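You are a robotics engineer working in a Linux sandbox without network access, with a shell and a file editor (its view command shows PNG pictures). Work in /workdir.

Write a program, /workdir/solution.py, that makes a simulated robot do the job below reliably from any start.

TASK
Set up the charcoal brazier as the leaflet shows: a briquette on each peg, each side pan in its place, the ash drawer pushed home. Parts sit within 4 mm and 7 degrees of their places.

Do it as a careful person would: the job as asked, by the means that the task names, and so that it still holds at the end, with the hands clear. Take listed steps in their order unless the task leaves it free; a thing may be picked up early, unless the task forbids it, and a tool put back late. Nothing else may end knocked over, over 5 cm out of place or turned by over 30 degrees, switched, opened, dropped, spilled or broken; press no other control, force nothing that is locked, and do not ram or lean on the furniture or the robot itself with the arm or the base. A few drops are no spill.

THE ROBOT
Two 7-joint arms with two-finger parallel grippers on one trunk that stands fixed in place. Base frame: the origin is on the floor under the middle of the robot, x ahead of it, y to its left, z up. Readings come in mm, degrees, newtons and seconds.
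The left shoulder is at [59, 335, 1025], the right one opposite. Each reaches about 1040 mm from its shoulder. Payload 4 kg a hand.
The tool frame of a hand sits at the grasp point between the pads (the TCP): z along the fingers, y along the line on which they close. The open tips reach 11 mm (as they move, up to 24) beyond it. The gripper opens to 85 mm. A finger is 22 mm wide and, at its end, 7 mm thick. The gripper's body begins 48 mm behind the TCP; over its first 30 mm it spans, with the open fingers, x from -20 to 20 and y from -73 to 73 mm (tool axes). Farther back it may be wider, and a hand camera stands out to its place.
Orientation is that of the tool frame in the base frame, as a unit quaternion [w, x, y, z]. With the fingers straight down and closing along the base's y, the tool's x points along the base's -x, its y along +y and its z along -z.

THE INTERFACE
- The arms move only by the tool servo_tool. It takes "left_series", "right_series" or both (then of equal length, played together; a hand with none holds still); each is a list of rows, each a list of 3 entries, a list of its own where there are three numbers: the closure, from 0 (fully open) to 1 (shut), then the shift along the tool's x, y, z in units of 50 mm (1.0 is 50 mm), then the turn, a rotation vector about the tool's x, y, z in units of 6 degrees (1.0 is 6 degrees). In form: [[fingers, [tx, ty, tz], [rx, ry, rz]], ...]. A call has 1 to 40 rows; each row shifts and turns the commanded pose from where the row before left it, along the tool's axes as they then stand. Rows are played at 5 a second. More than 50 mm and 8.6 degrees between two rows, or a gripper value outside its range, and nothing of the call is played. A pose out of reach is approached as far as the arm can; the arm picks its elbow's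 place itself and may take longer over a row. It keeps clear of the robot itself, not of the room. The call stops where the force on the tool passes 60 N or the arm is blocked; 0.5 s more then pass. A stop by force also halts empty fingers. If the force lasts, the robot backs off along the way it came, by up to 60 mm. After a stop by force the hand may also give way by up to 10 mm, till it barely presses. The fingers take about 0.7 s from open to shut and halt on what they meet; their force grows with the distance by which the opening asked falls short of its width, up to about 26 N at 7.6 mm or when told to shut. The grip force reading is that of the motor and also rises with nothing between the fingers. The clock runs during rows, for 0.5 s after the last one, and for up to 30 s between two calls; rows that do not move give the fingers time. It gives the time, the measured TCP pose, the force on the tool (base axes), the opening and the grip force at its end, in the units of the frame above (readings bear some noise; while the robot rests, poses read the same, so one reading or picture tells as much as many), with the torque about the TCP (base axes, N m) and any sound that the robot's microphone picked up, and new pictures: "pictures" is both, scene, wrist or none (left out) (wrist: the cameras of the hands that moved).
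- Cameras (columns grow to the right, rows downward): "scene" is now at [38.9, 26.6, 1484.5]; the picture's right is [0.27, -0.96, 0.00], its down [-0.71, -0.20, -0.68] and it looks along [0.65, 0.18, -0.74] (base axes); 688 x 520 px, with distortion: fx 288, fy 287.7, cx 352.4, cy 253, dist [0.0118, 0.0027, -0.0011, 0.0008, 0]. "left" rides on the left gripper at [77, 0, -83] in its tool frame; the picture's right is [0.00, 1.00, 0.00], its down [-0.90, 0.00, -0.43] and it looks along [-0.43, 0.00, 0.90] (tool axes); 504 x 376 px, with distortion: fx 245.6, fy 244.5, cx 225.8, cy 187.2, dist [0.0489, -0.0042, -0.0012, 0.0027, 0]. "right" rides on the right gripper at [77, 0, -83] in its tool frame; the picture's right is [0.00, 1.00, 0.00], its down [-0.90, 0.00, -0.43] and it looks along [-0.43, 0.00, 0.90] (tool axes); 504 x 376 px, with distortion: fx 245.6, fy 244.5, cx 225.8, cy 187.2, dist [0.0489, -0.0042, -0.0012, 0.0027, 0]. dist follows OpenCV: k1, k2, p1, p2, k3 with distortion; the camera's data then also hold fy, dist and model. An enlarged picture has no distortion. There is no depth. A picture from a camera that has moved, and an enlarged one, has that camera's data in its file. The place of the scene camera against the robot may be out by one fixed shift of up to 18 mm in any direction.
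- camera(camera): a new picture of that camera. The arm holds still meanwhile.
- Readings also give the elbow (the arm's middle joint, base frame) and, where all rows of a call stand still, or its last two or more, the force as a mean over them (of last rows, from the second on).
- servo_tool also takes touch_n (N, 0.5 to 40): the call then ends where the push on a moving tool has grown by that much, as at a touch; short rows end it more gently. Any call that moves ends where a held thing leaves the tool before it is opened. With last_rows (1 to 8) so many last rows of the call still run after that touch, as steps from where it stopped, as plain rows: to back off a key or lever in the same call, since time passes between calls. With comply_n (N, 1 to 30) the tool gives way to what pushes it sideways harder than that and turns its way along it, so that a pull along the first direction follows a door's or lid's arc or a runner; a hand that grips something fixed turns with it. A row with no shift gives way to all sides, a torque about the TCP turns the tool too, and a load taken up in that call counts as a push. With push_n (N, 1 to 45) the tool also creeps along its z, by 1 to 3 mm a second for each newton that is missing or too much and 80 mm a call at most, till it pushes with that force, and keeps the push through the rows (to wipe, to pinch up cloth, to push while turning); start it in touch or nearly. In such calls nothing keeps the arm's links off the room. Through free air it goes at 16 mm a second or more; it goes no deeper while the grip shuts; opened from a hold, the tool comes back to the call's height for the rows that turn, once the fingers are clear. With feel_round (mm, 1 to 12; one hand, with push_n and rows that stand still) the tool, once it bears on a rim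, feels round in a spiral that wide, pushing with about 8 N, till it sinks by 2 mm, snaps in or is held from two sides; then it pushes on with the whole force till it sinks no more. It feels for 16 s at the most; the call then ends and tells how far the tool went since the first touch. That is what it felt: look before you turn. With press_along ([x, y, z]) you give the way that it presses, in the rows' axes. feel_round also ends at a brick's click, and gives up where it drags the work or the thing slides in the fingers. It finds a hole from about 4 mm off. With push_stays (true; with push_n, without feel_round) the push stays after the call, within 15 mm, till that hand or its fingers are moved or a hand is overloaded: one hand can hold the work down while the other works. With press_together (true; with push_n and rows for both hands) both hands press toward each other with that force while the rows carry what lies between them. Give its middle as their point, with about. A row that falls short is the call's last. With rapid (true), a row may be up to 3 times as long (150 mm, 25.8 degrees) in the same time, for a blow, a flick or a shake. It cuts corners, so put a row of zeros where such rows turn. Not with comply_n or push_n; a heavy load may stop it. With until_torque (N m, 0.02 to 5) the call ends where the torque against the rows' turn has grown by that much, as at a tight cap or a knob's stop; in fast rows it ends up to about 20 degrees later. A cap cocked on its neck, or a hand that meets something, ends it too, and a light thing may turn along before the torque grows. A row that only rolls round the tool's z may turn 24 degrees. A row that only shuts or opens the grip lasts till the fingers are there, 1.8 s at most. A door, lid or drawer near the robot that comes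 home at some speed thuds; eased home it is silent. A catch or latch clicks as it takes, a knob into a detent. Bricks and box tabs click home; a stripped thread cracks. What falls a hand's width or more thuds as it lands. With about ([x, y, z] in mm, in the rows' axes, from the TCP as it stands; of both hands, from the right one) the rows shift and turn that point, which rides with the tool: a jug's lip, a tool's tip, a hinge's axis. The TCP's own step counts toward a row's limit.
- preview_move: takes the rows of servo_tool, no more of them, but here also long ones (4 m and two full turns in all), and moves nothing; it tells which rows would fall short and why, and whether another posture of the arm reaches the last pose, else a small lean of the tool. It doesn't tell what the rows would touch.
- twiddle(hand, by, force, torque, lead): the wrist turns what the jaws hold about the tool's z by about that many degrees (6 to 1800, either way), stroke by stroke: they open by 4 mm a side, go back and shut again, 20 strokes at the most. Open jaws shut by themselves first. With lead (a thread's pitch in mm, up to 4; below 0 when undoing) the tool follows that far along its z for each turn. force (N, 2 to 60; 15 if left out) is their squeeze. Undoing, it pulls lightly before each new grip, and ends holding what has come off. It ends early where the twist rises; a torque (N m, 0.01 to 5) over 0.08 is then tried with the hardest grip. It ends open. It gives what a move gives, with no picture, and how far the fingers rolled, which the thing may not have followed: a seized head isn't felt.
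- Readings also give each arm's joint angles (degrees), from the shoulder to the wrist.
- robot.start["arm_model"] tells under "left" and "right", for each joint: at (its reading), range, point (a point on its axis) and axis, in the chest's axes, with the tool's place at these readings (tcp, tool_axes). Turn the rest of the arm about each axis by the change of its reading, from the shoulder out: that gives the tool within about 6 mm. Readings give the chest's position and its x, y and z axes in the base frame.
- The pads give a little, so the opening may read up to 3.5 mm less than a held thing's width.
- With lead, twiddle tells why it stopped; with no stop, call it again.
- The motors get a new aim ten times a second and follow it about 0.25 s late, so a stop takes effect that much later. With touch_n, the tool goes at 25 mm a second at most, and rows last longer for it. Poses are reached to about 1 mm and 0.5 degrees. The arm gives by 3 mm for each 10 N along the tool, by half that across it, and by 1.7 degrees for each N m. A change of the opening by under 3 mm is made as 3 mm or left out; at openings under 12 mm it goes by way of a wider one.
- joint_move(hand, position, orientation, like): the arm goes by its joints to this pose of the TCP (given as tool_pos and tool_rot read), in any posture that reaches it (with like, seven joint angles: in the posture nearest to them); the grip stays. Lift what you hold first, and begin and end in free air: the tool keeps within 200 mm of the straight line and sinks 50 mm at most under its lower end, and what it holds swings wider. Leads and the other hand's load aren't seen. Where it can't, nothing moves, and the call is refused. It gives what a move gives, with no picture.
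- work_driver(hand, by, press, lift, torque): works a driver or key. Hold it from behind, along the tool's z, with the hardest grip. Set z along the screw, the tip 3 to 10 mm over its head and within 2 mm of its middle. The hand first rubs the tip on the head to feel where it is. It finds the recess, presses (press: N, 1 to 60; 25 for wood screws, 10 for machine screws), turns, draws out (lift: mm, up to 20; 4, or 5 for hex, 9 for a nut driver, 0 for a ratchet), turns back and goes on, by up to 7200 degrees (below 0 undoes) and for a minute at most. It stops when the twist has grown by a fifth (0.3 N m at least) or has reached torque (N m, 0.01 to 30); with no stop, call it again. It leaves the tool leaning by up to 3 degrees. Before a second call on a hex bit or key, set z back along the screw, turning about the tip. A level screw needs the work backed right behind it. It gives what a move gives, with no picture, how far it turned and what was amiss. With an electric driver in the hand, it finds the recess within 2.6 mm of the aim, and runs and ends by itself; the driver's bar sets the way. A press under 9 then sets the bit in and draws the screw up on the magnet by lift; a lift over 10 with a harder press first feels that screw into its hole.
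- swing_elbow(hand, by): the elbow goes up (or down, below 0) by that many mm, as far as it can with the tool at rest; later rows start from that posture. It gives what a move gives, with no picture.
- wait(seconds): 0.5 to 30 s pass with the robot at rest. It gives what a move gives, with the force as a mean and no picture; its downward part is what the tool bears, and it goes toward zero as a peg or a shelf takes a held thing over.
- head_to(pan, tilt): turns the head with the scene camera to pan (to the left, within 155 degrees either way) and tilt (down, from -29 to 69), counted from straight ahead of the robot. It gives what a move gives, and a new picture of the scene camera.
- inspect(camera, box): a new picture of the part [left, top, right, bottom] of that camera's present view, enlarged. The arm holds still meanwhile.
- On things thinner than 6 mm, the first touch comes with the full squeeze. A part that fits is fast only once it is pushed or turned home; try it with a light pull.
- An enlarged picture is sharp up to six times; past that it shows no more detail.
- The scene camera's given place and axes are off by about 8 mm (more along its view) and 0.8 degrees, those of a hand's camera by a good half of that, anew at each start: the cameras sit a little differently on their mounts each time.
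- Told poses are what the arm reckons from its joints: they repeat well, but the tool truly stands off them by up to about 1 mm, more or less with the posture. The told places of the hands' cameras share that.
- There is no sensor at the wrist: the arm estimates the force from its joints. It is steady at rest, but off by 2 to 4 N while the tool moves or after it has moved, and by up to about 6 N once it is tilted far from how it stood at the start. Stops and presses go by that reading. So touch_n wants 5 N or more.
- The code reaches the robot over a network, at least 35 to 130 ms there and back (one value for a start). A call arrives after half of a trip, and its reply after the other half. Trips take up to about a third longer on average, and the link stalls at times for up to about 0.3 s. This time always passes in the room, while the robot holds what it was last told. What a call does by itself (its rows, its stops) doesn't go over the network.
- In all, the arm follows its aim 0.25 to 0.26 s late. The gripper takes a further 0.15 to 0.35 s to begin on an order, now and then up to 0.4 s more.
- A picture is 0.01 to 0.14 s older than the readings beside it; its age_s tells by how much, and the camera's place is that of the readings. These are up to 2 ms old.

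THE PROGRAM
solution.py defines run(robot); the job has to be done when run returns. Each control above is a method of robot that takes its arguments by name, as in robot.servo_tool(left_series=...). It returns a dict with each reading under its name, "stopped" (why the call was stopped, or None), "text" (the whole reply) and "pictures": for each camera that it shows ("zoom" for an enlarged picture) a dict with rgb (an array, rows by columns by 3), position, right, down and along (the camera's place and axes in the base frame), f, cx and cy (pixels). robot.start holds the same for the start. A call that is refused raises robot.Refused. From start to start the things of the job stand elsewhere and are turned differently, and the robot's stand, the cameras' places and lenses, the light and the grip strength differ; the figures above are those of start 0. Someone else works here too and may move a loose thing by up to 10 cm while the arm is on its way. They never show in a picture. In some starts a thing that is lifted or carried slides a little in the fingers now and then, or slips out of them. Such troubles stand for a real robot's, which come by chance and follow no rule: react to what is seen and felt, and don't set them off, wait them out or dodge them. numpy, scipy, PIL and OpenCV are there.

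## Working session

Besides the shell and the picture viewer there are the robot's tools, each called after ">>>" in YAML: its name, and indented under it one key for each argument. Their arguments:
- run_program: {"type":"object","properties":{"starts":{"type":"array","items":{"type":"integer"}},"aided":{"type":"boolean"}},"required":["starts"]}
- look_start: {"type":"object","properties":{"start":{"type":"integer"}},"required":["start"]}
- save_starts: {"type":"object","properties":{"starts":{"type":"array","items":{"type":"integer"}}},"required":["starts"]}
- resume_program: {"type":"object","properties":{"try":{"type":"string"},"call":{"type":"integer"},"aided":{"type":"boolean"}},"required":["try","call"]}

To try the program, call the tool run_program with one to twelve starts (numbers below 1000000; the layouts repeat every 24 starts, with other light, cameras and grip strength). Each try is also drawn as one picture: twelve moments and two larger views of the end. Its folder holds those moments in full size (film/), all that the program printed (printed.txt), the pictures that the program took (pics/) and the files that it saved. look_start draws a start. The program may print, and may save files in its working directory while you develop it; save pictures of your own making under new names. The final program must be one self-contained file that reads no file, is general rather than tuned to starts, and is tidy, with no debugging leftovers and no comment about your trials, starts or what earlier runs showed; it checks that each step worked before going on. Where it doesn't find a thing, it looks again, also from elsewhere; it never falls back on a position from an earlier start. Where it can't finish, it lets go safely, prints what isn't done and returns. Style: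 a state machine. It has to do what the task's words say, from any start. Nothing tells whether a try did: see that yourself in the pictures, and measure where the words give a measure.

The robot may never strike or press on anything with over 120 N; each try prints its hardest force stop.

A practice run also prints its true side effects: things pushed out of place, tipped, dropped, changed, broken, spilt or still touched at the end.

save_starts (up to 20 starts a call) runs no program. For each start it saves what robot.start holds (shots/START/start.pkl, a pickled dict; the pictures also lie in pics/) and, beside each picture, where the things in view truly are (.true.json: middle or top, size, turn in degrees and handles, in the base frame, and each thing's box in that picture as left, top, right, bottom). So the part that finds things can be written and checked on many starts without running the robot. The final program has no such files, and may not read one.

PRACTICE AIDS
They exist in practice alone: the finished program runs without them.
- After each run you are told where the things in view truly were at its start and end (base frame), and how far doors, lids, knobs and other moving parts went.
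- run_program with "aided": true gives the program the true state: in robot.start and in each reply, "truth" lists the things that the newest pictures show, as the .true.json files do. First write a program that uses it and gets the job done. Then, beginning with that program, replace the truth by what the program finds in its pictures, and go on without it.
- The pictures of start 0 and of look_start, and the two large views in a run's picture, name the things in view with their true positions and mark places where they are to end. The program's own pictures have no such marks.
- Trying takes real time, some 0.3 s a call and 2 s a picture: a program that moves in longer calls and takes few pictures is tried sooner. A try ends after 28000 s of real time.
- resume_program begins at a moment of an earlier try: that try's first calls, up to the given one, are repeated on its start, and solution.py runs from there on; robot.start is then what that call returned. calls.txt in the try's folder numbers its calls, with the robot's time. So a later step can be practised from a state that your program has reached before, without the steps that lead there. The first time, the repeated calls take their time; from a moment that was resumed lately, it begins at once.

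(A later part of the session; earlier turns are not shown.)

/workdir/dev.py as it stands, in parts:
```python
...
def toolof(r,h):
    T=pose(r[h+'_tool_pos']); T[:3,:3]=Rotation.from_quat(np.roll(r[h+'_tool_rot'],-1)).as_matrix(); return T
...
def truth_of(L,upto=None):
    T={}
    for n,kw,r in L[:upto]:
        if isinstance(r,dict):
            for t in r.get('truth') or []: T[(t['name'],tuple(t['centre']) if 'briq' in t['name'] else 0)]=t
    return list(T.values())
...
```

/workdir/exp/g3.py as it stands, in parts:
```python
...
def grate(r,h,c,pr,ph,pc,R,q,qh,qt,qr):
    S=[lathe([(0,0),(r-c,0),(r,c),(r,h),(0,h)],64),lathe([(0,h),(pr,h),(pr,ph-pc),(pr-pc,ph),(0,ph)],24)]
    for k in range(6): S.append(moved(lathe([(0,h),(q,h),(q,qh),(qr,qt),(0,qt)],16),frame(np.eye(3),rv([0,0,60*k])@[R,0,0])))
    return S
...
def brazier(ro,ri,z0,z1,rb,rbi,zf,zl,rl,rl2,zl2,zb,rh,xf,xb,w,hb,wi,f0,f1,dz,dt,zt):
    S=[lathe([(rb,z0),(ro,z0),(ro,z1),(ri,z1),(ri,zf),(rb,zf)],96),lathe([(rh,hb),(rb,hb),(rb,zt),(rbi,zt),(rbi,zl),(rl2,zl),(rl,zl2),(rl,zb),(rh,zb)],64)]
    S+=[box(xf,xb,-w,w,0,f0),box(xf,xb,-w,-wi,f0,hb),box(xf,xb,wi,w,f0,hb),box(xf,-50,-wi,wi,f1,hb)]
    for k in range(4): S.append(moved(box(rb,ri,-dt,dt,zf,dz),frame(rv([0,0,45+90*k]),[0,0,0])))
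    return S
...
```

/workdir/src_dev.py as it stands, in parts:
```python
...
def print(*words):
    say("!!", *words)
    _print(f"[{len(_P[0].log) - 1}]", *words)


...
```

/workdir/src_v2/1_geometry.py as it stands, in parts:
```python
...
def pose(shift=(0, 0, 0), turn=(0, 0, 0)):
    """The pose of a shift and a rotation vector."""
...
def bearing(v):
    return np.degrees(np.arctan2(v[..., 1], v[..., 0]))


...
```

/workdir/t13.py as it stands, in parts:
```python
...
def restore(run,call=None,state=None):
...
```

```bash
cd /workdir && cat src/4_planning.py src/5_motion.py src_dev.py
```

```text
# --------------------------------------------------------------------------------------- planning

class Reach:
    """An arm as three links with a ball joint at shoulder and wrist, taken from the robot's own model."""

    def __init__(self, start, side):
        model, upright, points, axes = start["arm_model"][side], np.eye(4), [], []
        for angle, point, axis in zip(model["at"], np.array(model["point"]), np.array(model["axis"])):
            points.append(apply(upright, point))
            axes.append(upright[:3, :3] @ axis)
            upright = upright @ pose(point, -angle * axis) @ pose(-point)
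        self.signs = np.sum(axes, 1).round()
        self.tool_axes = (upright[:3, :3] @ np.transpose(model["tool_axes"])).round()
        heights = [points[1][2], points[3][2], points[5][2], apply(upright, np.array(model["tcp"]))[2]]
        self.upper, self.fore, self.hand = np.diff(heights)
        self.shoulder = np.r_[points[0][:2], heights[0]] + start["chest position"]
        self.longest = self.upper + self.fore - 11

    def wrist(self, tools):
        return tools[..., :3, 3] - self.hand * tools[..., :3, 2] - self.shoulder

    def elbow(self, wrist, swivel=0):
        length = np.clip(norm(wrist, axis=-1, keepdims=True), 150, self.longest)
        line = unit(wrist)
        up = unit(Z - line * line[..., 2:])
        up = up * np.cos(np.radians(swivel)) + np.cross(line, up) * np.sin(np.radians(swivel))
        along = (self.upper ** 2 - self.fore ** 2 + length ** 2) / (2 * length)
        return line * along + up * np.sqrt(self.upper ** 2 - along ** 2)

    def roll(self, tools):
        """How far the hand is rolled from having its camera on the far side."""
        return angle_of(np.cross(self.wrist(tools), Z), tools[..., :3, 1])

    def strain(self, tools):
        """The cost of holding the tool so with the elbow up; infinite where the arm cannot."""
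        wrist = self.wrist(tools)
        length = norm(wrist, axis=-1)
        bend = angle_of(wrist - self.elbow(wrist), tools[..., :3, 2])
        across = -np.sign(self.shoulder[1]) * bearing(wrist)
        cost = (np.maximum(length - 640, 0) / 90) ** 2 + (np.maximum(self.roll(tools) - 125, 0) / 30) ** 2
        cost += (np.maximum(15 - bend, 0) / 25) ** 2 + (np.maximum(bend - 90, 0) / 15) ** 2
        possible = (length < self.longest) & (norm(wrist[..., :2], axis=-1) > 290) & (bend < 110) & (across < 65)
        return np.where(possible, cost, np.inf)

    def drawn_in(self, tools):
        """The tools, moved level toward the shoulder where they are out of reach."""
        wrist = self.wrist(tools)
        room = np.sqrt(np.maximum(self.longest ** 2 - wrist[..., 2:] ** 2, 300 ** 2))
        level = wrist * [1, 1, 0]
        return pose(-unit(level) * np.maximum(norm(level, axis=-1, keepdims=True) - room, 0)) @ tools

    def posture(self, tool):
        """Joint angles for a tool pose, with the elbow high and the wrist away from its stops."""
        wrist, options = self.wrist(tool), []
        for swivel, sign in product((0, -20, 20), (1, -1)):
            elbow = self.elbow(wrist, swivel)
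            angles = [bearing(elbow), angle_of(elbow, Z)]
            link = (spin(angles[0]) @ pose(turn=angles[1] * Y))[:3, :3]
            forearm = link.T @ (wrist - elbow)
            angles += [bearing(forearm), angle_of(forearm, Z)]
            link = link @ (spin(angles[2]) @ pose(turn=angles[3] * Y))[:3, :3]
            rest = link.T @ tool[:3, :3] @ self.tool_axes.T
            angles += [bearing(sign * rest[:, 2]), sign * angle_of(rest[:, 2], Z), bearing(sign * rest[2] * [-1, 1, 1])]
            options.append(self.signs * angles)
        return min(options, key=lambda q: abs(q[2]) + abs(q[4]) / 2 + 5 * max(abs(q[6]) - 145, 0))


# A goal is where a part is let go, where it is held just before that, and where it ends up.
Goal = namedtuple("Goal", "release entry rest cost")
# A move takes a part, seen as standing at `start`, with a grip; with a seat as goal it is final.
Move = namedtuple("Move", "arm start grip width opening lift goal final cost")

RELAY_COST = 3.0


def seat_goals(shape, seat):
    """The ways to put a part of this shape into its seat."""
    if shape is DRAWER:
        entry = seat @ pose((-DRAWER_TRAVEL - 26, 0, 2))
        return [Goal(seat @ pose((-short, 0, 2)), entry, seat @ pose(-short * X), cost)
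                for short, cost in ((2, 0), (30, 1), (55, 1.3), (80, 2), (95, 3), (105, 3.5), (115, 4), (125, 5),
                                    (138, 7), (150, 10))]
    if shape is PAN:
        return [Goal(raised(seat, drop), raised(seat, 33), seat, (drop / 12) ** 2) for drop in (0, 3, 5, 7, 9, 11, 13)]
    height = {GRATE: 30, BRIQUETTE: 24, PLATE: 18}[shape]
    return [Goal(turned, raised(turned, height), turned, 0) for turned in seat @ spin(np.arange(0, 360, max(shape.period, 30)))]


def crowding(room, least):
    return np.where(room > least, (np.maximum(7 - room, 0) / 5) ** 2, np.inf)


class Planner:
    """Chooses arm, grip and goal for a part among the other things; a leeway under 1 allows less room."""

    def __init__(self, arms, part, others, table, leeway=1):
        self.arms, self.part, self.others, self.table = arms, part, others, table
        self.grips = part.shape.grips
        self.spread, self.slack = Shape.SPREAD * (1 + leeway) / 2, 2.5 * (1 - leeway)
        self.lift = 10 + 15 * leeway ** 2  # a part is first lifted this much straight up

    def move(self, arm, start, grip, goal, final, cost):
        width = self.grips.widths[grip]
        return Move(self.arms[arm], start, self.grips.tools[grip], width, width + self.spread, self.lift,
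                    goal, final, cost)

    def costs(self, stops, spread, floor, least):
        """Cost by arm, case and grip of holding the part at each of a case's stops.

        The first stop is where the fingers open by the spread and draw back. With no spread
        given, only the arms' reach is looked at.
        """
        tools = stops[:, :, None] @ self.grips.tools
        costs = np.array([arm.strain(tools).max(1) for arm in self.arms])
        if spread is not None:
            for width in np.unique(self.grips.widths):
                case, grip = np.nonzero(np.isfinite(costs).any(0) & (self.grips.widths == width))
                if len(case):
                    held = tools[case, :, grip]
                    path = np.concatenate([held, backed(held[:, :1], [14, 30])], 1)
                    room = clearance(hand_balls(round(width + spread)), path, self.others, floor).min(1)
                    costs[:, case, grip] += crowding(room, least - self.slack)
        return costs

    def lifting(self, poses, floor, checked=True):
        stops = np.stack([poses, raised(poses, self.lift)], 1)
        return self.costs(stops, self.spread if checked else None, floor, 2) + self.grips.costs / 2

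    def seating(self, goals):
        stops = np.array([[goal.release, (goal.release + goal.entry) / 2, goal.entry] for goal in goals])
        extra = np.array([goal.cost for goal in goals])[:, None]
        return self.costs(stops, 7, self.table + BOARD, 1.2) + self.grips.costs / 2 + extra

    def starts(self):
        """The part's pose, and for a briquette that lies flat also that with the other end as its top."""
        both = [self.part.pose, self.part.pose @ END_OVER_END] if self.part.shape is BRIQUETTE else [self.part.pose]
        return np.array([T for T in both if T[2, 2] > -0.4] or both)

    def plan(self, goals, ground, banned=()):
        """The cheapest move toward one of the goals, or None."""
        starts = self.starts()
        pick = self.lifting(starts, min(self.part.foot, self.table + BOARD))
        for arm, grip in banned:
            pick[self.arms.index(arm), :, norm(self.grips.tools - grip, axis=(1, 2)) < 0.01] = np.inf
        seat = self.seating(goals)
        direct = pick.min(1) + seat.min(1)
        arm, grip = np.unravel_index(direct.argmin(), direct.shape)
        start, goal = starts[pick[arm, :, grip].argmin()], goals[seat[arm, :, grip].argmin()]
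        best = self.move(arm, start, grip, goal, True, direct[arm, grip])
        if best.cost > RELAY_COST + 2 and np.isfinite(pick).any():
            best = min([best] + self.relays(starts, pick, seat.min(1), goals[0].entry, ground), key=lambda m: m.cost)
        return best if np.isfinite(best.cost) else None

    def relays(self, starts, pick, seat, target, ground):
        """Moves to a flat, free spot from which the part can be seated, or which at least is nearer."""
        shape = self.part.shape
        spots = ground.spots(shape, self.others)
        if not len(spots):
            return []
        way = norm(spots[:, :3, 3] - self.part.pose[:3, 3], axis=1) + 1.5 * norm(spots[:, :3, 3] - target[:3, 3], axis=1)
        for thing in self.others:
            if thing.shape is BRAZIER:
                way += 6 * np.maximum(240 - norm(spots[:, :2, 3] - thing.centre[:2], axis=1), 0)

        def rate(chosen, checked):
            there = self.lifting(spots[chosen], self.table + (BOARD if shape is not BRIQUETTE else 0), checked)
            first = pick.min(1)[:, None] + there
            onward = np.minimum((there + seat[:, None]).min((0, 2)), 30)
            return first, first.min((0, 2)) + onward + way[chosen] / 500 + RELAY_COST

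        some = np.random.default_rng(len(spots)).permutation(len(spots))[:700]
        chosen = some[np.argsort(rate(some, False)[1])[:24]]
        first, totals = rate(chosen, True)
        best = totals.argmin()
        arm, grip = np.unravel_index(first[:, best].argmin(), first[:, best].shape)
        spot = spots[chosen[best]]
        start, goal = starts[pick[arm, :, grip].argmin()], Goal(spot, raised(spot, 20), spot, 0)
        return [self.move(arm, start, grip, goal, False, totals[best])]

    def push(self, seat, offset):
        """Arm, fingertip poses and remaining distance for the best push on a drawer at this offset from home.

        The fingertips start behind the handle, which may hang low, and soon rise to its proper height.
        """
        short, options = -offset[0], []
        for end in np.arange(0, max(short - 10, 1), 15):
            stops = pose([[-short - 10, offset[1], max(offset[2], -5)], [-max(short - 40, end), 0, 0], [-end, 0, 0]])
            tools = (seat @ stops)[:, None] @ PUSHES.tools
            path = np.concatenate([tools, backed(tools[:1], 30)])
            room = clearance(hand_balls(0), path, self.others, self.table + BOARD).min(0)
            for arm in self.arms:
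                costs = arm.strain(tools).max(0) + PUSHES.costs + crowding(room, 3) + end / 8
                options.append((costs.min(), arm, tools[:, costs.argmin()], end))
        cost, *best = min(options, key=lambda option: option[0])
        return best if np.isfinite(cost) else None


def route(arm, start, end, bodies, things, floor, axis, long_way=False):
    """Tool poses from start to end that keep just clear above the things.

    `bodies` are the balls of the hand and its load, in the tool frame. `axis` is the direction in
    that frame that is kept steadiest: the tool turns round it, the short way or the long way.
    """
    lean = swing(start[:3, :3] @ axis, end[:3, :3] @ axis)
    twist = rotvec(inv(pose(turn=lean) @ start) @ end) @ axis
    twist -= 360 * np.sign(twist) * long_way
    shift = end[:3, 3] - start[:3, 3]
    t = np.linspace(0, 1, int(max(norm(shift) / 20, (norm(lean) + abs(twist)) / 6)) + 2)[:, None]
    line = pose(turn=t * lean) @ start @ pose(turn=t * twist * axis)
    line[:, :3, 3] = start[:3, 3] + t * shift
    lifts = np.arange(0, 330, 10)
    tried = arm.drawn_in(raised(line[:, None], lifts))
    room = clearance(bodies, tried, things, floor)
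    margin = np.clip(np.minimum(room[0, 0] + 200 * t, room[-1, 0] + 200 * (1 - t)) - 1, 1, 14)
    needed = line[:, 2, 3] + np.where(room < margin, lifts + 10, 0).max(1)
    ends = np.pad(needed, 1, "edge")
    needed = np.max([ends[:-2], ends[1:-1], ends[2:]], 0)
    heights = np.minimum(np.maximum.accumulate(needed), np.maximum.accumulate(needed[::-1])[::-1])
    path = arm.drawn_in(raised(line, heights - line[:, 2, 3]))
    rest = path[-1, :3, 3] - end[:3, 3]
    return [*path, *pose(np.outer(np.arange(0, min(norm(rest), 60) + 0.1, 12)[::-1], unit(rest))) @ end]


# ----------------------------------------------------------------------------------------- motion

AIM = unit(np.array([-0.24, 0.0, 0.97]))  # a line of sight from the lens that passes clear of the fingers
SIGHTS = np.array([spin(azimuth) @ pose(turn=-zenith * Y) @ spin(roll - azimuth) @ FINGERS_DOWN @ pose(turn=swing(AIM, Z))
                   for zenith in (0, 12, 24, 36, 48, 58) for azimuth in range(0, 360, 30 if zenith else 360)
                   for roll in range(0, 360, 30)])


def rows_along(poses, closure, shift=45, turn=8):
    """Rows for servo_tool that lead straight from each pose to the next."""
    rows = []
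    for start, end in zip(poses, poses[1:]):
        step = between(start, end)
        count = int(max(norm(step[:3]) / shift, norm(step[3:]) / turn)) + 1
        for k in range(count):
            move = pose(turn=-step[3:] * k / count)[:3, :3] @ step[:3] / count
            rows.append([closure, (move / 50).tolist(), (step[3:] / count / 6).tolist()])
    return rows


class Arm(Reach):
    """One arm with its gripper and camera, and what it last reported."""

    def __init__(self, robot, side):
        super().__init__(robot.start, side)
        self.robot, self.side, self.camera = robot, side, Camera(side)
        self.closure, self.parked, self.lost = 0.0, False, False
        self.note(robot.start)
        self.aim = self.tool

    def note(self, reply):
        self.tool = pose(reply[f"{self.side}_tool_pos"])
        self.tool[:3, :3] = Rotation.from_quat(np.roll(reply[f"{self.side}_tool_rot"], -1)).as_matrix()
        self.gap = reply[f"{self.side}_finger_gap"]
        self.reply = reply
        self.lost = self.lost or "left the tool" in (reply.get("stopped") or "")

    def play(self, rows, **options):
        """Play rows; whether they ran to their end."""
        for first in range(0, len(rows), 40):
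            self.note(self.robot.servo_tool(**{f"{self.side}_series": rows[first:first + 40]}, **options))
            if self.reply["stopped"]:
                return False
        return True

    def still(self, count):
        return [[self.closure, [0, 0, 0], [0, 0, 0]]] * count

    def is_at(self, tool, shift, turn):
        miss = between(self.tool, tool)
        return norm(miss[:3]) < shift and norm(miss[3:]) < turn

    def follow(self, poses, step=30, **options):
        """Move through the poses, by so many mm a row at most; whether nothing stopped the arm."""
        start = self.aim if self.is_at(self.aim, 1.6, 1) else self.tool
        done = self.play(rows_along([start, *poses], self.closure, step) + self.still(1), **options)
        self.aim = poses[-1] if done else self.tool
        return done

    def settle(self, tool):
        """Go straight to a near pose, unless the tool is there; whether it then is."""
        for _ in range(2):
            if self.is_at(tool, 1.2, 0.7) or not self.follow([tool], 15):
                break
        return self.is_at(tool, 2.5, 1.5)

    def feel(self, poses, force):
        """Go slowly through the poses, stopping at a touch; how far short of the last the tool ends."""
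        self.follow(poses, 3, touch_n=force)
        return norm(self.tool[:3, 3] - poses[-1][:3, 3])

    def fingers(self, gap):
        closure = float(np.clip(1 - gap / OPEN, 0, 1))
        if closure != self.closure:
            self.closure, self.lost = closure, False
            self.play(self.still(3))

    def holds(self, width):
        return not self.lost and max(width - 6.5, 1) < self.gap < width + 6.5

    def can_follow(self, poses):
        some = [self.tool, *poses[:-1][::len(poses) // 30 + 1], poses[-1]]
        rows = rows_along(some, self.closure, np.inf, np.inf)
        try:
            reply = self.robot.preview_move(**{f"{self.side}_series": rows})
        except self.robot.Refused:
            return False
        return "fall short" not in reply["text"]

    def repose(self, tool):
        """Go to a pose by the joints, in a posture that leaves room to move on."""
        quaternion = np.roll(Rotation.from_matrix(tool[:3, :3]).as_quat(), 1)
        try:
            self.note(self.robot.joint_move(hand=self.side, position=tool[:3, 3].tolist(),
                                            orientation=quaternion.tolist(), like=self.posture(tool).tolist()))
        except self.robot.Refused:
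            return False
        self.aim = self.tool
        return not self.reply["stopped"]

    def view(self):
        return View(self.robot.camera(camera=self.side)["pictures"][self.side], self.camera, self.tool, self.gap)

    def parking(self, work):
        """A pose to wait in, high up and to the side of the work."""
        outward = np.sign(self.shoulder[1])
        heading = outward * np.clip(outward * bearing(work - self.shoulder) + 75, 10, 90)
        return pose(self.shoulder) @ spin(heading) @ pose((380, 0, 80)) @ FINGERS_DOWN


def viewpoints(arms, target, distance, earlier, apart, things, subject, floor):
    """Arms and tool poses that see the target well, from some degrees apart from the earlier ones; best first."""
    distances = np.repeat(distance * np.array([1, 1.25, 1.6, 2.1]), len(SIGHTS))
    tools = np.tile(SIGHTS, (4, 1, 1))
    tools[:, :3, 3] = target - (tools[:, :3, :3] @ (LENS + distances[:, None] * AIM)[..., None])[..., 0]
    sights = tools[:, :3, :3] @ AIM
    base = (angle_of(sights, -Z) / 42) ** 2 + 2.5 * (distances / distance - 1)
    for tool in earlier:
        base += np.maximum(apart - angle_of(sights, target - apply(tool, LENS)), 0) / 16
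        base += np.maximum(1 - norm(rotvec(inv(tool) @ tools), axis=1) / 70, 0)
    costs = np.array([base + arm.strain(tools) + norm(rotvec(inv(arm.tool) @ tools), axis=1) / 250
                      + norm(arm.tool[:3, 3] - target) / 1500 for arm in arms])
    costs[:, tools[:, 2, 3] < floor + 30] = np.inf
    which, best = np.unravel_index(np.argsort(costs, axis=None)[:150], costs.shape)
    room = clearance(hand_balls(round(OPEN)), tools[best], things, floor)
    line = np.c_[np.linspace(45, 130, 6)[:, None] * -AIM, np.zeros(6)]
    sight = clearance(line, pose(target - tools[best, :3, 3]) @ tools[best],
                      [thing for thing in things if thing is not subject], -np.inf)
    costs = np.where(room > 20, costs[which, best] + np.clip(15 - sight, 0, 20) / 7, np.inf)
    return [(arms[which[k]], tools[best[k]]) for k in np.argsort(costs)[:3] if np.isfinite(costs[k])]


# ---- development wrapper
import pickle as _pickle, time as _time, traceback as _tb
np.set_printoptions(suppress=True, precision=2, linewidth=200)


class _Proxy:
    def __init__(self, robot):
        self._robot, self.Refused, self.start, self.log = robot, robot.Refused, robot.start, []
        self._keep('start', {}, robot.start)

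    def _keep(self, name, kw, r):
        if isinstance(r, dict):
            r = dict(r)
            if r.get('pictures'):
                r['pictures'] = {c: dict(p, rgb=cv2.imencode('.png', p['rgb'])[1]) for c, p in r['pictures'].items()}
        self.log.append((name, kw, r))

    def __getattr__(self, name):
        def call(**kw):
            try:
                r = getattr(self._robot, name)(**kw)
            except self.Refused as e:
                self.log.append((name, kw, str(e)))
                print('REFUSED', name, str(e)[:150])
                raise
            self._keep(name, kw, r)
            if name == 'joint_move' or (r.get('stopped') and 'touch_n' not in kw):
                print(name, r.get('stopped'))
            return r
        return call


def run(robot):
    proxy = _Proxy(robot)
    _P[:] = [proxy]
    job = Job(proxy)
    try:
        DEV_RUN(job, proxy)
    except Exception:
        print(_tb.format_exc()[-1500:])
    finally:
        _pickle.dump(proxy.log, open('log.pkl', 'wb'))
        open('trace.txt', 'w').write('\n'.join(_LINES) + '\n')


_P = []


def _fmt(w):
    if isinstance(w, Fit):
        if w.pose is None:
            return "nothing"
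        return f"q{w.quality:.2f} seen{w.seen:.2f} at{w.pose[:3, 3].round(1)} yaw{bearing(w.pose[:3, 0]):.1f} tilt{tilt_of(w.pose):.1f}"
    if isinstance(w, Move):
        t = w.start @ w.grip
        return (f"{w.arm.side} tilt{angle_of(t[:3, 2], -Z):.0f} w{w.width} at{apply(w.grip, fingertip(w.width) * Z).round()} c{w.cost:.1f} "
                + (f"off{between(w.goal.rest, w.goal.release)[2]:.0f}" if w.final else f"via{w.goal.rest[:3, 3].round()}"))
    if isinstance(w, np.ndarray):
        return str(w.round(1))
    return str(w)


_LINES = []


def say(*words):
    _LINES.append(f"[{len(_P[0].log) - 1}] " + " ".join(map(_fmt, words)))


_print = print


def print(*words):
    say("!!", *words)
    _print(f"[{len(_P[0].log) - 1}]", *words)


def _snap(job):
    things = [job.brazier, job.leaflet, *job.parts]
    m = job.move
    return dict(things={t.name: (t.pose, t.seat, t.seated, t.setbacks) for t in things}, part=job.part.name, table=job.table,
                held=job.held, move=m and m._replace(arm=m.arm.side, goal=tuple(m.goal))._asdict(), last_seen=job.last_seen,
                cams={a.side: (a.camera.mount, a.camera.doubt, a.camera.wood) for a in job.arms})


def DEV_HOOK(job, state):
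    return state


def DEV_RUN(job, proxy):
    state, snaps = job.locate, []
    try:
        while state:
            snaps.append(dict(_snap(job), state=state.__name__, call=len(proxy.log) - 1))
            state = DEV_HOOK(job, state)()
    finally:
        _pickle.dump((snaps, job.ground and (job.ground.centre, job.ground.table, job.ground.votes)), open('snaps.pkl', 'wb'))
    _print('calls', len(proxy.log), 'cpu', round(_time.process_time()))
```

```bash
cd /workdir && ls runs | tail -20; cat tr.sh; cat check.py; cat t13.py; cat t12.py; cat dev.py; cat edit.py
```

```text
004_start5
005_start11
006_start11
007_start11
008_start0
008_start5
009_start0
009_start13
010_start1
010_start2
010_start3
010_start5
011_start24
011_start29
012_start31
012_start33
012_start38
012_start40
012_start43
012_start44
#!/bin/bash
# tr.sh RUN a b [exclude-regex]
f=$(ls -d runs/$1 | tail -1)/trace.txt
awk -v a=$2 -v b=$3 '{n=substr($1,2)+0} n>=a&&n<=b' $f | grep -Ev "${4:-neighbour|base|miss }" | sed 's/  */ /g; s/seen/s/; s/briquette/br/' | cut -c1-150
"""end state of aided runs against the truth"""
import pickle,glob,sys,numpy as np
def check(run):
    L=pickle.load(open(run+'/log.pkl','rb')); last={}; br={}
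    for n,kw,r in L:
        if isinstance(r,dict):
            for t in r.get('truth') or []: last[t['name']]=t
    B=last['charcoal brazier']; a=np.radians(B['yaw']); R=np.array([[np.cos(a),np.sin(a)],[-np.sin(a),np.cos(a)]])
    loc=lambda t:R@(np.array(t['centre'][:2])-B['centre'][:2]); wrap=lambda x,p:(x+p/2)%p-p/2
    for n,kw,r in L:
        if isinstance(r,dict):
            for t in r.get('truth') or []:
                if 'briq' in t['name'] and np.linalg.norm(loc(t))<60 and t['centre'][2]<824:
                    p=loc(t); k=round(np.degrees(np.arctan2(p[1],p[0]))/60)%6; br[k]=t
    out={}
    def add(name,t,xy,z,yaw,per): out[name]=(np.linalg.norm(np.r_[loc(t)-xy,t['centre'][2]-z]),max(abs(wrap(t['yaw']-B['yaw']-yaw,per)),t['tilt']))
    u=lambda d:np.array([np.cos(np.radians(d)),np.sin(np.radians(d))])
    add('grate',last['fire grate'],0,818,0,60); add('plate',last['domed grill plate'],0,866,0,15); add('drawer',last['ash drawer'],np.array([-52,0]),770,0,360)
    for f,d in(('kimchi',0),('corn',-90),('chilli',180),('garlic',90)): add(f,last[f+' side pan'],93.4*u(d),843,d+90,360)
    for k,t in br.items(): add(f'b{k}',t,41*u(60*k),822,30,60)
    print(run[5:],'OK ' if len(out)==13 and all(d<4 and a<7 for d,a in out.values()) else 'BAD',' '.join(f'{k[:3]} {d:.1f}/{a:.0f}' for k,(d,a) in out.items()))
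for pat in sys.argv[1:]:
    for run in sorted(glob.glob('runs/'+pat)): check(run)
from dev import *
class Fake:
    def __init__(s,start): s.start=start
def restore(run,call=None,state=None):
    run=sorted(glob.glob(f'/workdir/runs/{run}'))[-1]; L=loadlog(run); snaps,g=pickle.load(open(run+'/snaps.pkl','rb'))
    S=[s for s in snaps if (call is None or s['call']>=call) and (state is None or s['state']==state)][0]
    job=Job(Fake(L[0][2])); job.table=S['table']; job.surveyed=True
    for t in [job.brazier,job.leaflet,*job.parts]:
        t.pose,t.seat,t.seated,t.setbacks=S['things'][t.name]
        if t.name==S['part']: job.part=t
    for a in job.arms:
        a.camera.mount,a.camera.doubt,a.camera.wood=S['cams'][a.side]
        a.note([r for n,kw,r in L[:S['call']+1] if isinstance(r,dict) and 'left_tool_pos' in r][-1])
    job.ground=Ground(np.r_[g[0],g[1]]); job.ground.grid=Overhead([],job.ground.centre,800,5); job.ground.votes=g[2]
    job.held=S['held']; job.last_seen=S['last_seen']
    cams={a.side:a.camera for a in job.arms}; cams['scene']=Camera('scene')
    return job,L,S,cams
if __name__=='__main__':
    job,L,S,cams=restore('011_start29',520,'plan')
    part=job.part; pl=Planner(job.arms,part,job.known(part),job.table); goals=seat_goals(part.shape,job.seat_of(part))
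    stops=np.array([[g.release,(g.release+g.entry)/2,g.entry] for g in goals])
    a=pl.costs(stops,None,0,0); print('reach only',np.isfinite(a).sum(-1), len(pl.grips.tools))
    print('entry',goals[0].entry[:3,3])
    for k in np.flatnonzero(np.isfinite(a[1,-1])):
        G=pl.grips.tools[k]; tools=stops[-1]@G; path=np.concatenate([tools,backed(tools[:1],[14,30])]); B=hand_balls(round(pl.grips.widths[k]+7))
        print(k,apply(G,fingertip(pl.grips.widths[k])*Z).round(),G[:3,2].round(2),'cam',G[:3,0].round(1),'strain',a[1,-1,k].round(1),'room',clearance(B,path,pl.others,job.table+8).round(), 'nofloor',clearance(B,path,pl.others,0).min().round())
from dev import *
run,a,b,side=sys.argv[1],int(sys.argv[2]),int(sys.argv[3]),sys.argv[4]
L=loadlog(run)
for i in range(a,b):
    n,kw,r=L[i]
    if not isinstance(r,dict): print(i,n,r[:100]); continue
    if n=='preview_move': print(i,n,len(kw.get(side+'_series',[])),r['text'][:260].replace('\n',' ')); continue
    if side+'_tool_pos' not in r: continue
    if n=='camera': continue
    T=toolof(r,side)
    print(i,n,len(kw.get(side+'_series',[])),np.round(r[side+'_tool_pos']),'z',T[:3,2].round(2),'q',np.round(r[side+'_joint angles']),'elb',np.round(r[side+'_elbow']),'F',np.round(r[side+'_ft_force']),(r.get('stopped') or '')[:40])
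"""offline helpers: from dev import *"""
import sys,time,pickle,glob,json,os
for _f in sorted(glob.glob('/workdir/src/*.py')): exec(compile(open(_f).read(),_f,'exec'))
from PIL import Image,ImageDraw
np.set_printoptions(suppress=True,precision=2,linewidth=200)
cv2.setNumThreads(1)
def toolof(r,h):
    T=pose(r[h+'_tool_pos']); T[:3,:3]=Rotation.from_quat(np.roll(r[h+'_tool_rot'],-1)).as_matrix(); return T
def draw(v,items,z=2,gamma=.6,things=(),crop=None):
    rgb=np.clip(np.exp(v.image)-10,0,255); rgb=(255*(rgb/255.)**gamma); rgb[...,2]+=40*(1-v.clear)
    im=cv2.resize(np.clip(rgb,0,255).astype('uint8'),None,fx=z,fy=z,interpolation=cv2.INTER_CUBIC)
    for it in items:
        S,T=it[:2]; col=it[2] if len(it)>2 else (0,255,255)
        px,_,sh=v.outline(S,T,slice(None)); k=np.flatnonzero(sh&(v.read(v.clear,px)[1]>0)); k=v.unhidden(S,T,things,k)
        for u in (px[k]+.5)*z-.5: cv2.circle(im,(int(round(u[0]*8)),int(round(u[1]*8))),6,col,-1,cv2.LINE_AA,3)
    if crop is not None:
        c=(v.pixels(apply(inv(v.pose),crop[0]))*z).astype(int); h=crop[1]*z
        im=cv2.getRectSubPix(im,(2*h,2*h),(float(c[0]),float(c[1])))
    return im
def sheet(ims,name='/workdir/m.png',cols=3,labels=None,scale=1.0):
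    ims=[Image.fromarray(np.asarray(i)) for i in ims]
    if scale!=1: ims=[i.resize((int(i.width*scale),int(i.height*scale)),Image.LANCZOS) for i in ims]
    w=max(i.width for i in ims);h=max(i.height for i in ims)
    o=Image.new('RGB',(w*cols,h*((len(ims)+cols-1)//cols)))
    for k,i in enumerate(ims):
        if labels is not None: ImageDraw.Draw(i).text((3,3),str(labels[k]),fill=(255,255,0))
        o.paste(i,(w*(k%cols),h*(k//cols)))
    o.save(name)
def loadlog(run):
    if not os.path.isdir(run): run=sorted(glob.glob(f'/workdir/runs/{run}'))[-1]
    L=pickle.load(open(run+'/log.pkl','rb'))
    for n,kw,r in L:
        if isinstance(r,dict) and r.get('pictures'):
            for p in r['pictures'].values(): p['rgb']=cv2.imdecode(p['rgb'],1)
    return L
def logviews(L,cams):
    out=[]; last=None
    for i,(n,kw,r) in enumerate(L):
        if not isinstance(r,dict): continue
        if 'left_tool_pos' in r: last=r
        if i and r.get('pictures'):
            for c,p in r['pictures'].items():
                c=kw.get('camera',c)
                v=View(p,cams[c],*(() if c=='scene' else (toolof(last,c),last[c+'_finger_gap']))); v.call=i; out.append(v)
    return out
def truth_of(L,upto=None):
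    T={}
    for n,kw,r in L[:upto]:
        if isinstance(r,dict):
            for t in r.get('truth') or []: T[(t['name'],tuple(t['centre']) if 'briq' in t['name'] else 0)]=t
    return list(T.values())
def newcams(): return {c:Camera(c) for c in('left','right','scene')}
def sub(f,a,b):
    f='/workdir/src/'+f; s=open(f).read(); assert s.count(a)==1,(f,s.count(a),a); open(f,'w').write(s.replace(a,b))
def cut(f,a,b,new):
    """replace from marker a up to (not including) marker b"""
    f='/workdir/src/'+f; s=open(f).read(); assert s.count(a)==1,(f,s.count(a),a); i=s.index(a); j=s.index(b,i+1) if b else len(s); open(f,'w').write(s[:i]+new+s[j:])
G,P,V,N,M,J='1_geometry.py','2_parts.py','3_vision.py','4_planning.py','5_motion.py','6_job.py'
```

```bash
cd /workdir && sed -i "s/t\['tilt'\]))\$/min(t['tilt'],180-t['tilt'])))/" check.py && grep -n "180-t" check.py | cut -c1-60; ./tr.sh 012_start43 0 120 | grep -E "find|brazier"; ./tr.sh 012_start43 260 470 | head -70
```

```text
16:    def add(name,t,xy,z,yaw,per): out[name]=(np.linalg.no
[25] brazier q0.70 s0.53 at[407.8 639.5 739.7] yaw-0.0 tilt0.0
[52] find leaflet 0.79 q0.11 s0.72 at[913.5 902.5 738. ] yaw130.5 tilt0.0
[52] find leaflet 0.78 q0.18 s0.64 at[890.7 867.2 739.8] yaw141.2 tilt0.0
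[52] find ash drawer 1.1 q0.62 s0.31 at[ 64.7 774.5 746.5] yaw-43.3 tilt0.0
[52] find grill plate 0.96 q0.73 s0.62 at[ 186.8 1030.3 746.2] yaw-2.7 tilt0.0
[52] find garlic pan 0.7 q0.68 s0.86 at[642.1 515.9 739.8] yaw-135.5 tilt0.0
[52] find chilli pan 0.91 q0.71 s0.98 at[530.2 405. 744.8] yaw-135.3 tilt0.0
[52] find corn pan 1.0 q0.72 s0.96 at[587.3 459.4 744. ] yaw-134.7 tilt0.0
[52] find kimchi pan 0.83 q0.76 s0.95 at[471.9 343.3 751.6] yaw-134.9 tilt15.2
[52] find br 6 0.91 q0.69 s1.00 at[789.6 372.7 742.5] yaw16.6 tilt21.5
[52] find br 6 0.89 q0.71 s1.00 at[809.7 553.8 736.4] yaw6.8 tilt0.0
[52] find br 5 0.91 q0.69 s1.00 at[789.6 372.7 742.5] yaw16.6 tilt21.5
[52] find br 5 0.77 q0.67 s1.00 at[728.5 245.7 757.5] yaw-76.6 tilt92.4
[52] find br 4 0.77 q0.67 s1.00 at[728.5 245.7 757.5] yaw-76.6 tilt92.4
[52] find br 4 0.76 q0.75 s1.00 at[647.2 218.8 743.8] yaw-3.0 tilt17.5
[52] find br 3 0.77 q0.67 s1.00 at[728.5 245.7 757.5] yaw-76.6 tilt92.4
[52] find br 3 0.75 q0.77 s1.00 at[654.4 329.9 747.3] yaw1.6 tilt0.0
[52] find br 2 0.77 q0.67 s1.00 at[728.5 245.7 757.5] yaw-76.6 tilt92.4
[52] find br 1 0.6 q0.69 s1.00 at[536.7 158.3 756.1] yaw110.8 tilt89.2
[52] find br 1 0.57 q0.51 s0.51 at[974.4 814.2 770.5] yaw-138.9 tilt96.0
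[52] find br 1 0.52 q0.34 s0.90 at[506.1 361.8 766.4] yaw40.9 tilt38.9
[52] find br 1 0.51 q0.49 s0.65 at[ 21.1 826.5 761.4] yaw-139.2 tilt87.2
[52] find fire grate 0.82 q0.61 s0.87 at[237.3 783.1 746.2] yaw16.6 tilt0.0
[80] brazier q0.74 s0.40 at[407.7 640.1 739.8] yaw-43.7 tilt0.0 [-0.9 1.1 -7.7 0.2 0.3 0. ] [ 4.8 1.4 3.1 -0.1 0.4 0.2]
[262] gap 32.0 42.3
[266] in hand q0.67 s0.62 at[395.5 598.7 830.1] yaw46.7 tilt1.2 [-0.8 0. 0.2 0.7 0.5 0.1]
[268] lowered 0 False 32.0
[277] examine br 2 q0.74 s0.87 at[398.5 599.6 804.2] yaw45.8 tilt0.0
[283] examine br 1 q0.24 s1.00 at[980.1 815. 753.1] yaw90.1 tilt84.0
[283] !! br 1: not where it was
[289] find br 1 0.7 q0.49 s1.00 at[1207. 618.5 754.7] yaw-11.9 tilt40.6
[289] find br 1 0.58 q0.56 s0.65 at[792.1 644.5 774.6] yaw164.0 tilt99.8
[295] examine br 1 q0.13 s1.00 at[778.1 639.5 769.3] yaw142.2 tilt95.4
[295] !! br 1: not where it was
[301] find br 1 0.8 q0.48 s0.47 at[646.2 535.6 766.2] yaw-73.6 tilt98.4
[307] examine br 1 q0.36 s0.54 at[641.4 526.2 754.2] yaw-148.5 tilt87.2
[307] !! br 1: not where it was
[317] find br 1 0.78 q0.14 s0.29 at[456.9 290.2 771.1] yaw-134.2 tilt88.6
[317] find br 1 0.76 q0.54 s0.70 at[405.3 311. 766.3] yaw-136.2 tilt89.6
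[317] find br 1 0.69 q0.37 s0.95 at[562.6 408.5 774.1] yaw-128.7 tilt90.4
[317] find br 1 0.63 q0.00 s0.00 at[388.1 784.9 745.8] yaw0.0 tilt0.0
[317] find br 1 0.62 q0.24 s0.17 at[390.9 700.8 829.6] yaw133.3 tilt95.7
[323] examine br 1 q0.27 s1.00 at[402.8 323.5 758. ] yaw-140.5 tilt87.7
[323] !! br 1: not where it was
[329] find br 1 0.77 q0.30 s0.45 at[189.3 525.7 767. ] yaw-137.7 tilt101.0
[329] find br 1 0.7 q0.24 s0.83 at[272.1 566.5 775.1] yaw-173.6 tilt94.2
[339] find br 1 0.67 q0.36 s0.72 at[553.1 428.1 750.3] yaw25.4 tilt34.1
[339] find br 1 0.63 q0.77 s0.76 at[379.5 669.4 803. ] yaw46.8 tilt0.0
[339] find br 1 0.61 q0.75 s0.75 at[447.9 652.1 803.4] yaw47.0 tilt0.0
[339] find br 1 0.6 q0.32 s0.87 at[365.9 606.1 835.5] yaw148.4 tilt101.5
[339] find br 1 0.45 q0.39 s1.06 at[417.2 678.9 840.3] yaw44.8 tilt11.5
[350] find br 1 0.82 q0.00 s0.00 at[273.6 699.7 745.8] yaw0.0 tilt0.0
[350] find br 1 0.7 q0.38 s0.37 at[465.9 379.6 769.7] yaw-122.0 tilt106.5
[350] find br 1 0.67 q0.32 s0.56 at[612.8 473.4 748.5] yaw47.0 tilt31.1
[350] find br 1 0.67 q0.79 s0.69 at[379.7 669.4 803.8] yaw45.2 tilt0.0
[350] find br 1 0.6 q0.27 s0.52 at[369.7 613.3 794.7] yaw-95.7 tilt6.3
[350] find br 1 0.59 q0.41 s0.71 at[445.7 645.2 814.2] yaw46.7 tilt3.7
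[350] find br 1 0.53 q0.36 s0.67 at[418.7 582.9 868.1] yaw-129.8 tilt76.3
[350] find br 1 0.53 q0.30 s0.62 at[386.7 679.2 891.7] yaw-177.9 tilt102.7
[350] find br 1 0.52 q0.29 s0.66 at[395.6 596.2 831.3] yaw26.9 tilt5.1
[350] find br 1 0.49 q0.38 s0.77 at[544.8 427.7 772. ] yaw-120.4 tilt91.8
[359] find br 1 0.66 q0.36 s0.82 at[381.6 672.5 813.3] yaw46.0 tilt7.9
[359] find br 1 0.63 q0.33 s0.48 at[205.8 512.1 764.6] yaw-114.7 tilt93.5
[359] find br 1 0.61 q0.31 s1.00 at[373.7 663.5 859. ] yaw-5.0 tilt25.8
[359] find br 1 0.6 q0.23 s0.69 at[378.8 635.3 799.3] yaw-77.9 tilt32.0
[359] find br 1 0.58 q0.31 s1.00 at[387. 662.7 871.8] yaw-84.2 tilt92.5
[359] find br 1 0.56 q0.26 s0.50 at[157.8 809. 778.5] yaw93.6 tilt100.7
[359] find br 1 0.53 q0.67 s0.63 at[447.4 653.2 804.8] yaw42.6 tilt0.0
[359] find br 1 0.51 q0.27 s0.98 at[402.8 645.3 873.5] yaw178.5 tilt92.1
[359] find br 1 0.5 q0.34 s0.71 at[421.9 647.9 839.7] yaw45.3 tilt12.5
[359] find br 1 0.47 q0.00 s0.00 at[465.1 509.1 745.8] yaw0.0 tilt0.0
[359] find br 1 0.47 q0.31 s1.00 at[393.9 673.5 853.5] yaw23.8 tilt13.5
[368] find br 1 0.72 q0.00 s0.00 at[529.7 568.5 745.8] yaw0.0 tilt0.0
[368] find br 1 0.67 q0.30 s0.73 at[ 47.9 703.7 759.5] yaw43.5 tilt26.7
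[368] find br 1 0.64 q0.32 s0.78 at[383.7 653.2 858.6] yaw0.4 tilt22.0
[368] find br 1 0.63 q0.36 s1.00 at[383.4 590.9 856.2] yaw142.2 tilt90.1
[368] find br 1 0.6 q0.26 s0.95 at[372.5 617.1 822.5] yaw-74.4 tilt25.9
[368] find br 1 0.59 q0.39 s1.00 at[425.9 620.8 834.1] yaw38.9 tilt22.6
[368] find br 1 0.59 q0.29 s0.77 at[388.8 644.3 859.4] yaw37.6 tilt77.8
[368] find br 1 0.57 q0.29 s0.75 at[380.8 669.1 823.2] yaw45.8 tilt5.5
[368] find br 1 0.56 q0.37 s1.00 at[374. 590.8 871.9] yaw109.8 tilt93.8
[368] find br 1 0.56 q0.36 s0.84 at[416.1 597.3 883.7] yaw129.6 tilt90.1
[368] find br 1 0.48 q0.00 s0.00 at[526.7 448.5 745.8] yaw0.0 tilt0.0
[377] find br 1 0.78 q0.00 s0.00 at[323.3 771.1 745.8] yaw0.0 tilt0.0
[377] find br 1 0.73 q0.33 s0.85 at[476.4 265.8 755.6] yaw43.6 tilt30.2
[377] find br 1 0.64 q0.32 s0.58 at[590.2 312.2 761.3] yaw13.9 tilt30.7
[377] find br 1 0.63 q0.24 s0.86 at[585.3 301.1 763. ] yaw49.7 tilt29.4
[377] find br 1 0.6 q0.23 s0.55 at[380. 624.2 796.8] yaw-136.7 tilt27.9
[377] find br 1 0.58 q0.26 s0.90 at[506.6 361.3 749.2] yaw-0.0 tilt24.4
[377] find br 1 0.52 q0.34 s0.70 at[372.2 661.7 816.1] yaw-10.4 tilt5.5
[377] find br 1 0.5 q0.00 s0.00 at[248.3 771.1 745.8] yaw0.0 tilt0.0
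[377] find br 1 0.49 q0.37 s0.99 at[354.2 638.8 845.5] yaw138.0 tilt86.5
[377] find br 1 0.49 q0.31 s1.00 at[348.5 631.6 867.1] yaw140.7 tilt89.4
[377] find br 1 0.49 q0.78 s0.52 at[447.3 652.5 802.8] yaw48.2 tilt0.0
```

```bash
cd /workdir && ./tr.sh 012_start38 185 240; python3 t12.py 012_start38 203 214 left | cut -c1-330;  python3 t12.py 012_start38 203 214 right | cut -c1-200
```

```text
[190] examine br 6 q0.74 s0.97 at[438.5 591.7 805.3] yaw-72.1 tilt0.0
[196] examine br 2 q0.83 s1.00 at[644.8 213.7 748.9] yaw-4.2 tilt0.0
[196] move left tilt0 w32 at[ 0. -0. 16.] c0.4 off0 1
[201] near q0.77 s1.00 at[644.2 213.2 748.4] yaw-4.2 tilt0.3 [-0.5 -0.5 -0.5 0.1 0.3 0. ]
[204] gap 32.0 29.8
[209] !! br 2: the arm does not get to the goal
[212] in hand q0.33 s0.62 at[645. 209.5 771.8] yaw-4.8 tilt1.3 [ 0.3 -1.2 -1.6 0.2 -1.2 -0.4]
[214] lowered 5.0 True 32.0
[223] examine br 2 q0.81 s1.00 at[656.7 218.3 748.8] yaw55.5 tilt0.0
[223] move left tilt0 w32 at[-0. 0. 16.] c0.4 off0 1
[229] near q0.82 s1.00 at[656.8 219.8 748.8] yaw55.4 tilt0.5 [ 1.3 0.8 -0.1 0.1 -0.5 -0.1]
[231] gap 32.0 29.7
[235] in hand q0.72 s0.58 at[380.1 648.3 827.9] yaw165.4 tilt0.7 [-0.4 1.1 0.1 0.5 0. -0.5]
[237] lowered 0.3 True 32.0
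203 servo_tool 2 [645. 214. 789.] z [-0. -0. -1.] q [ 22.  54.  22.  72. -22.  58. -22.] elb [ 381.  207. 1268.] F [-2.  0. -0.] 
204 servo_tool 3 [645. 214. 789.] z [-0. -0. -1.] q [ 22.  54.  22.  72. -22.  58. -22.] elb [ 381.  207. 1268.] F [-2.  0. -0.] 
205 servo_tool 4 [646. 214. 815.] z [-0. -0. -1.] q [ 22.  52.  23.  70. -21.  61. -23.] elb [ 373.  210. 1279.] F [-1. -0. -2.] 
206 preview_move 17 every row is in reach
207 servo_tool 35 [383. 651. 879.] z [ 0.01  0.01 -1.  ] q [-29.  31.  24. 100. -16.  51.  44.] elb [ 250.  441. 1384.] F [-7. -4. 18.] 
208 servo_tool 2 [379. 651. 866.] z [-0.  0. -1.] q [-29.  32.  24. 101. -16.  50.  44.] elb [ 256.  445. 1379.] F [-6. -1. 12.] 
209 servo_tool 2 [380. 650. 866.] z [-0.  0. -1.] q [-29.  32.  24. 101. -16.  50.  44.] elb [ 256.  445. 1379.] F [-4.  1.  6.] 
210 preview_move 16 every row is in reach
211 servo_tool 33 [645. 211. 813.] z [-0.   -0.02 -1.  ] q [ 22.  52.  22.  70. -21.  61. -23.] elb [ 374.  212. 1279.] F [-2.  2. -2.] 
213 servo_tool 2 [645. 213. 814.] z [-0.  0. -1.] q [ 22.  53.  22.  70. -20.  61. -24.] elb [ 373.  208. 1279.] F [-2.  0. -2.] 
203 servo_tool 0 [ 436. -396. 1102.] z [-0.  0. -1.] q [ -60.   41. -100.   84.   41.  101.  -44.] elb [ 182. -570. 1348.] F [-0.  1.  2.] 
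204 servo_tool 0 [ 436. -396. 1102.] z [-0.  0. -1.] q [ -60.   41. -100.   84.   41.  101.  -44.] elb [ 182. -570. 1348.] F [-1.  0.  1.] 
205 servo_tool 0 [ 436. -396. 1102.] z [-0.  0. -1.] q [ -60.   41. -100.   84.   40.  101.  -44.] elb [ 182. -570. 1348.] F [-0.  0.  1.] 
206 preview_move 0 every row is in reach
207 servo_tool 0 [ 436. -397. 1102.] z [-0.  0. -1.] q [ -60.   41. -100.   84.   40.  101.  -44.] elb [ 182. -570. 1349.] F [-0.  0.  1.] 
208 servo_tool 0 [ 436. -396. 1102.] z [-0.  0. -1.] q [ -60.   41. -100.   84.   40.  101.  -44.] elb [ 182. -570. 1349.] F [0. 0. 1.] 
209 servo_tool 0 [ 436. -396. 1102.] z [-0.  0. -1.] q [ -60.   41. -100.   84.   40.  101.  -44.] elb [ 182. -570. 1349.] F [0. 1. 1.] 
210 preview_move 0 every row is in reach
211 servo_tool 0 [ 436. -396. 1102.] z [-0.  0. -1.] q [ -60.   40. -100.   84.   40.  101.  -43.] elb [ 181. -570. 1349.] F [0. 0. 1.] 
213 servo_tool 0 [ 436. -396. 1102.] z [-0.  0. -1.] q [ -60.   40. -100.   84.   40.  101.  -43.] elb [ 182. -570. 1349.] F [0. 0. 1.] 
```

```bash
cd /workdir && cat > t21.py <<'E'
from t13 import *
job,L,S,cams=restore('012_start38',204,'carry')
T=toolof(L[205][2],'left'); P=[T]
for r in L[207][1]['left_series']:
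    T=T@pose(np.array(r[1])*50,np.array(r[2])*6); P.append(T)
P=np.array(P)
for T in P[-12:]: print(T[:3,3].round(1),bearing(T[:3,0]).round(1))
print('end',toolof(L[207][2],'left')[:3,3],bearing(toolof(L[207][2],'left')[:3,0]), L[207][2]['text'][:600])
for i in (208,209): print(toolof(L[i][2],'left')[:3,3],bearing(toolof(L[i][2],'left')[:3,0]))
print('goal entry',S['move']['goal'][1][:3,3],bearing(S['move']['goal'][1][:3,0]), 'grate',job.grate.pose[:3,3],bearing(job.grate.pose[:3,0]),'braz',job.brazier.pose[:3,3])
for b in job.briquettes: print(b.name,b.seated,b.pose[:3,3].round(1),bearing(b.pose[:3,0]).round(1))
for t in truth_of(L,210):
    if t['centre'][2]>800: print(t['name'],t['centre'],t['yaw'],t['tilt'])
E
python3 t21.py
```

```text
[441.6 549.2 914.5] 18.4
[431.4 566.  908.6] 18.0
[421.1 582.7 908.6] 17.7
[410.9 599.4 904.8] 17.3
[400.7 616.2 904.8] 17.0
[390.5 632.9 904.7] 16.6
[380.3 649.7 896.8] 16.3
[380.3 649.7 892.8] 16.3
[380.3 649.6 880.8] 16.3
[380.3 649.6 868.8] 16.3
[380.3 649.6 868.8] 16.3
[380.3 649.6 868.8] 16.3
end [382.6 651.1 878.6] 15.741065137553953 t: 449.9
left_tool_pos: [382.6, 651.1, 878.6]
left_tool_rot: [-0.002, 0.991, 0.137, 0.005]
left_ft_force: [-7.2, -4.1, 18.1]
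left_mean force: [-7.12, -4.17, 18.03]
left_ft_torque: [0.18, -0.28, -0.01]
left_finger_gap: 32.0
left_grip_force: 29.9
left_joint angles: [-28.7, 31.2, 24.2, 100.4, -16.0, 51.2, 44.1]
left_elbow: [250.1, 441.0, 1384.0]
right_tool_pos: [435.5, -396.7, 1102.4]
right_tool_rot: [-0.002, 0.996, -0.089, -0.001]
right_ft_force: [-0.1, 0.4, 1.2]
right_mean force: [-0.21, 0.42, 1.3]
right_ft_torque: [0.22, 0.12, -0.14]
right_finger_gap: 85.2
right_grip_force: 0.0
right_joint ang
[378.9 650.7 866.4] 16.551956229658366
[379.6 649.8 866. ] 16.21169720102421
goal entry [379.67 649.35 829.47] -13.73576885040106 grate [409.3  621.01 797.47] -43.73576885041079 braz [409.21 621.24 742.2 ]
briquette 1 False [574.  180.5 750.6] 19.3
briquette 2 False [644.7 213.4 748.9] -4.2
briquette 3 False [891.  441.1 745.2] 3.3
briquette 4 True [417.7 660.1 804.9] 165.2
briquette 5 True [449.6 632.5 805.2] -13.7
briquette 6 True [438.5 591.7 805.3] -72.1
fire grate [409.0, 622.0, 818.0] -103.0 0
charcoal brazier leaflet [617.0, 908.0, 873.0] -38.0 0
charcoal briquette [450.0, 633.0, 847.0] -74.0 0
charcoal briquette [450.0, 635.0, 847.0] -74.0 1
charcoal briquette [449.0, 633.0, 845.0] -74.0 1
charcoal briquette [449.0, 633.0, 822.0] -74.0 0
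charcoal briquette [418.0, 661.0, 846.0] 106.0 1
charcoal briquette [418.0, 662.0, 846.0] 105.0 1
charcoal briquette [449.0, 634.0, 822.0] -73.0 0
charcoal briquette [417.0, 662.0, 822.0] 105.0 0
charcoal briquette [439.0, 593.0, 846.0] 46.0 0
charcoal briquette [438.0, 592.0, 822.0] 46.0 0
charcoal briquette [383.0, 651.0, 857.0] -134.0 4
charcoal briquette [378.0, 650.0, 846.0] -129.0 33
charcoal briquette [418.0, 663.0, 822.0] 105.0 0
charcoal briquette [379.0, 649.0, 846.0] -129.0 33
charcoal briquette [420.0, 662.0, 822.0] 106.0 0
```

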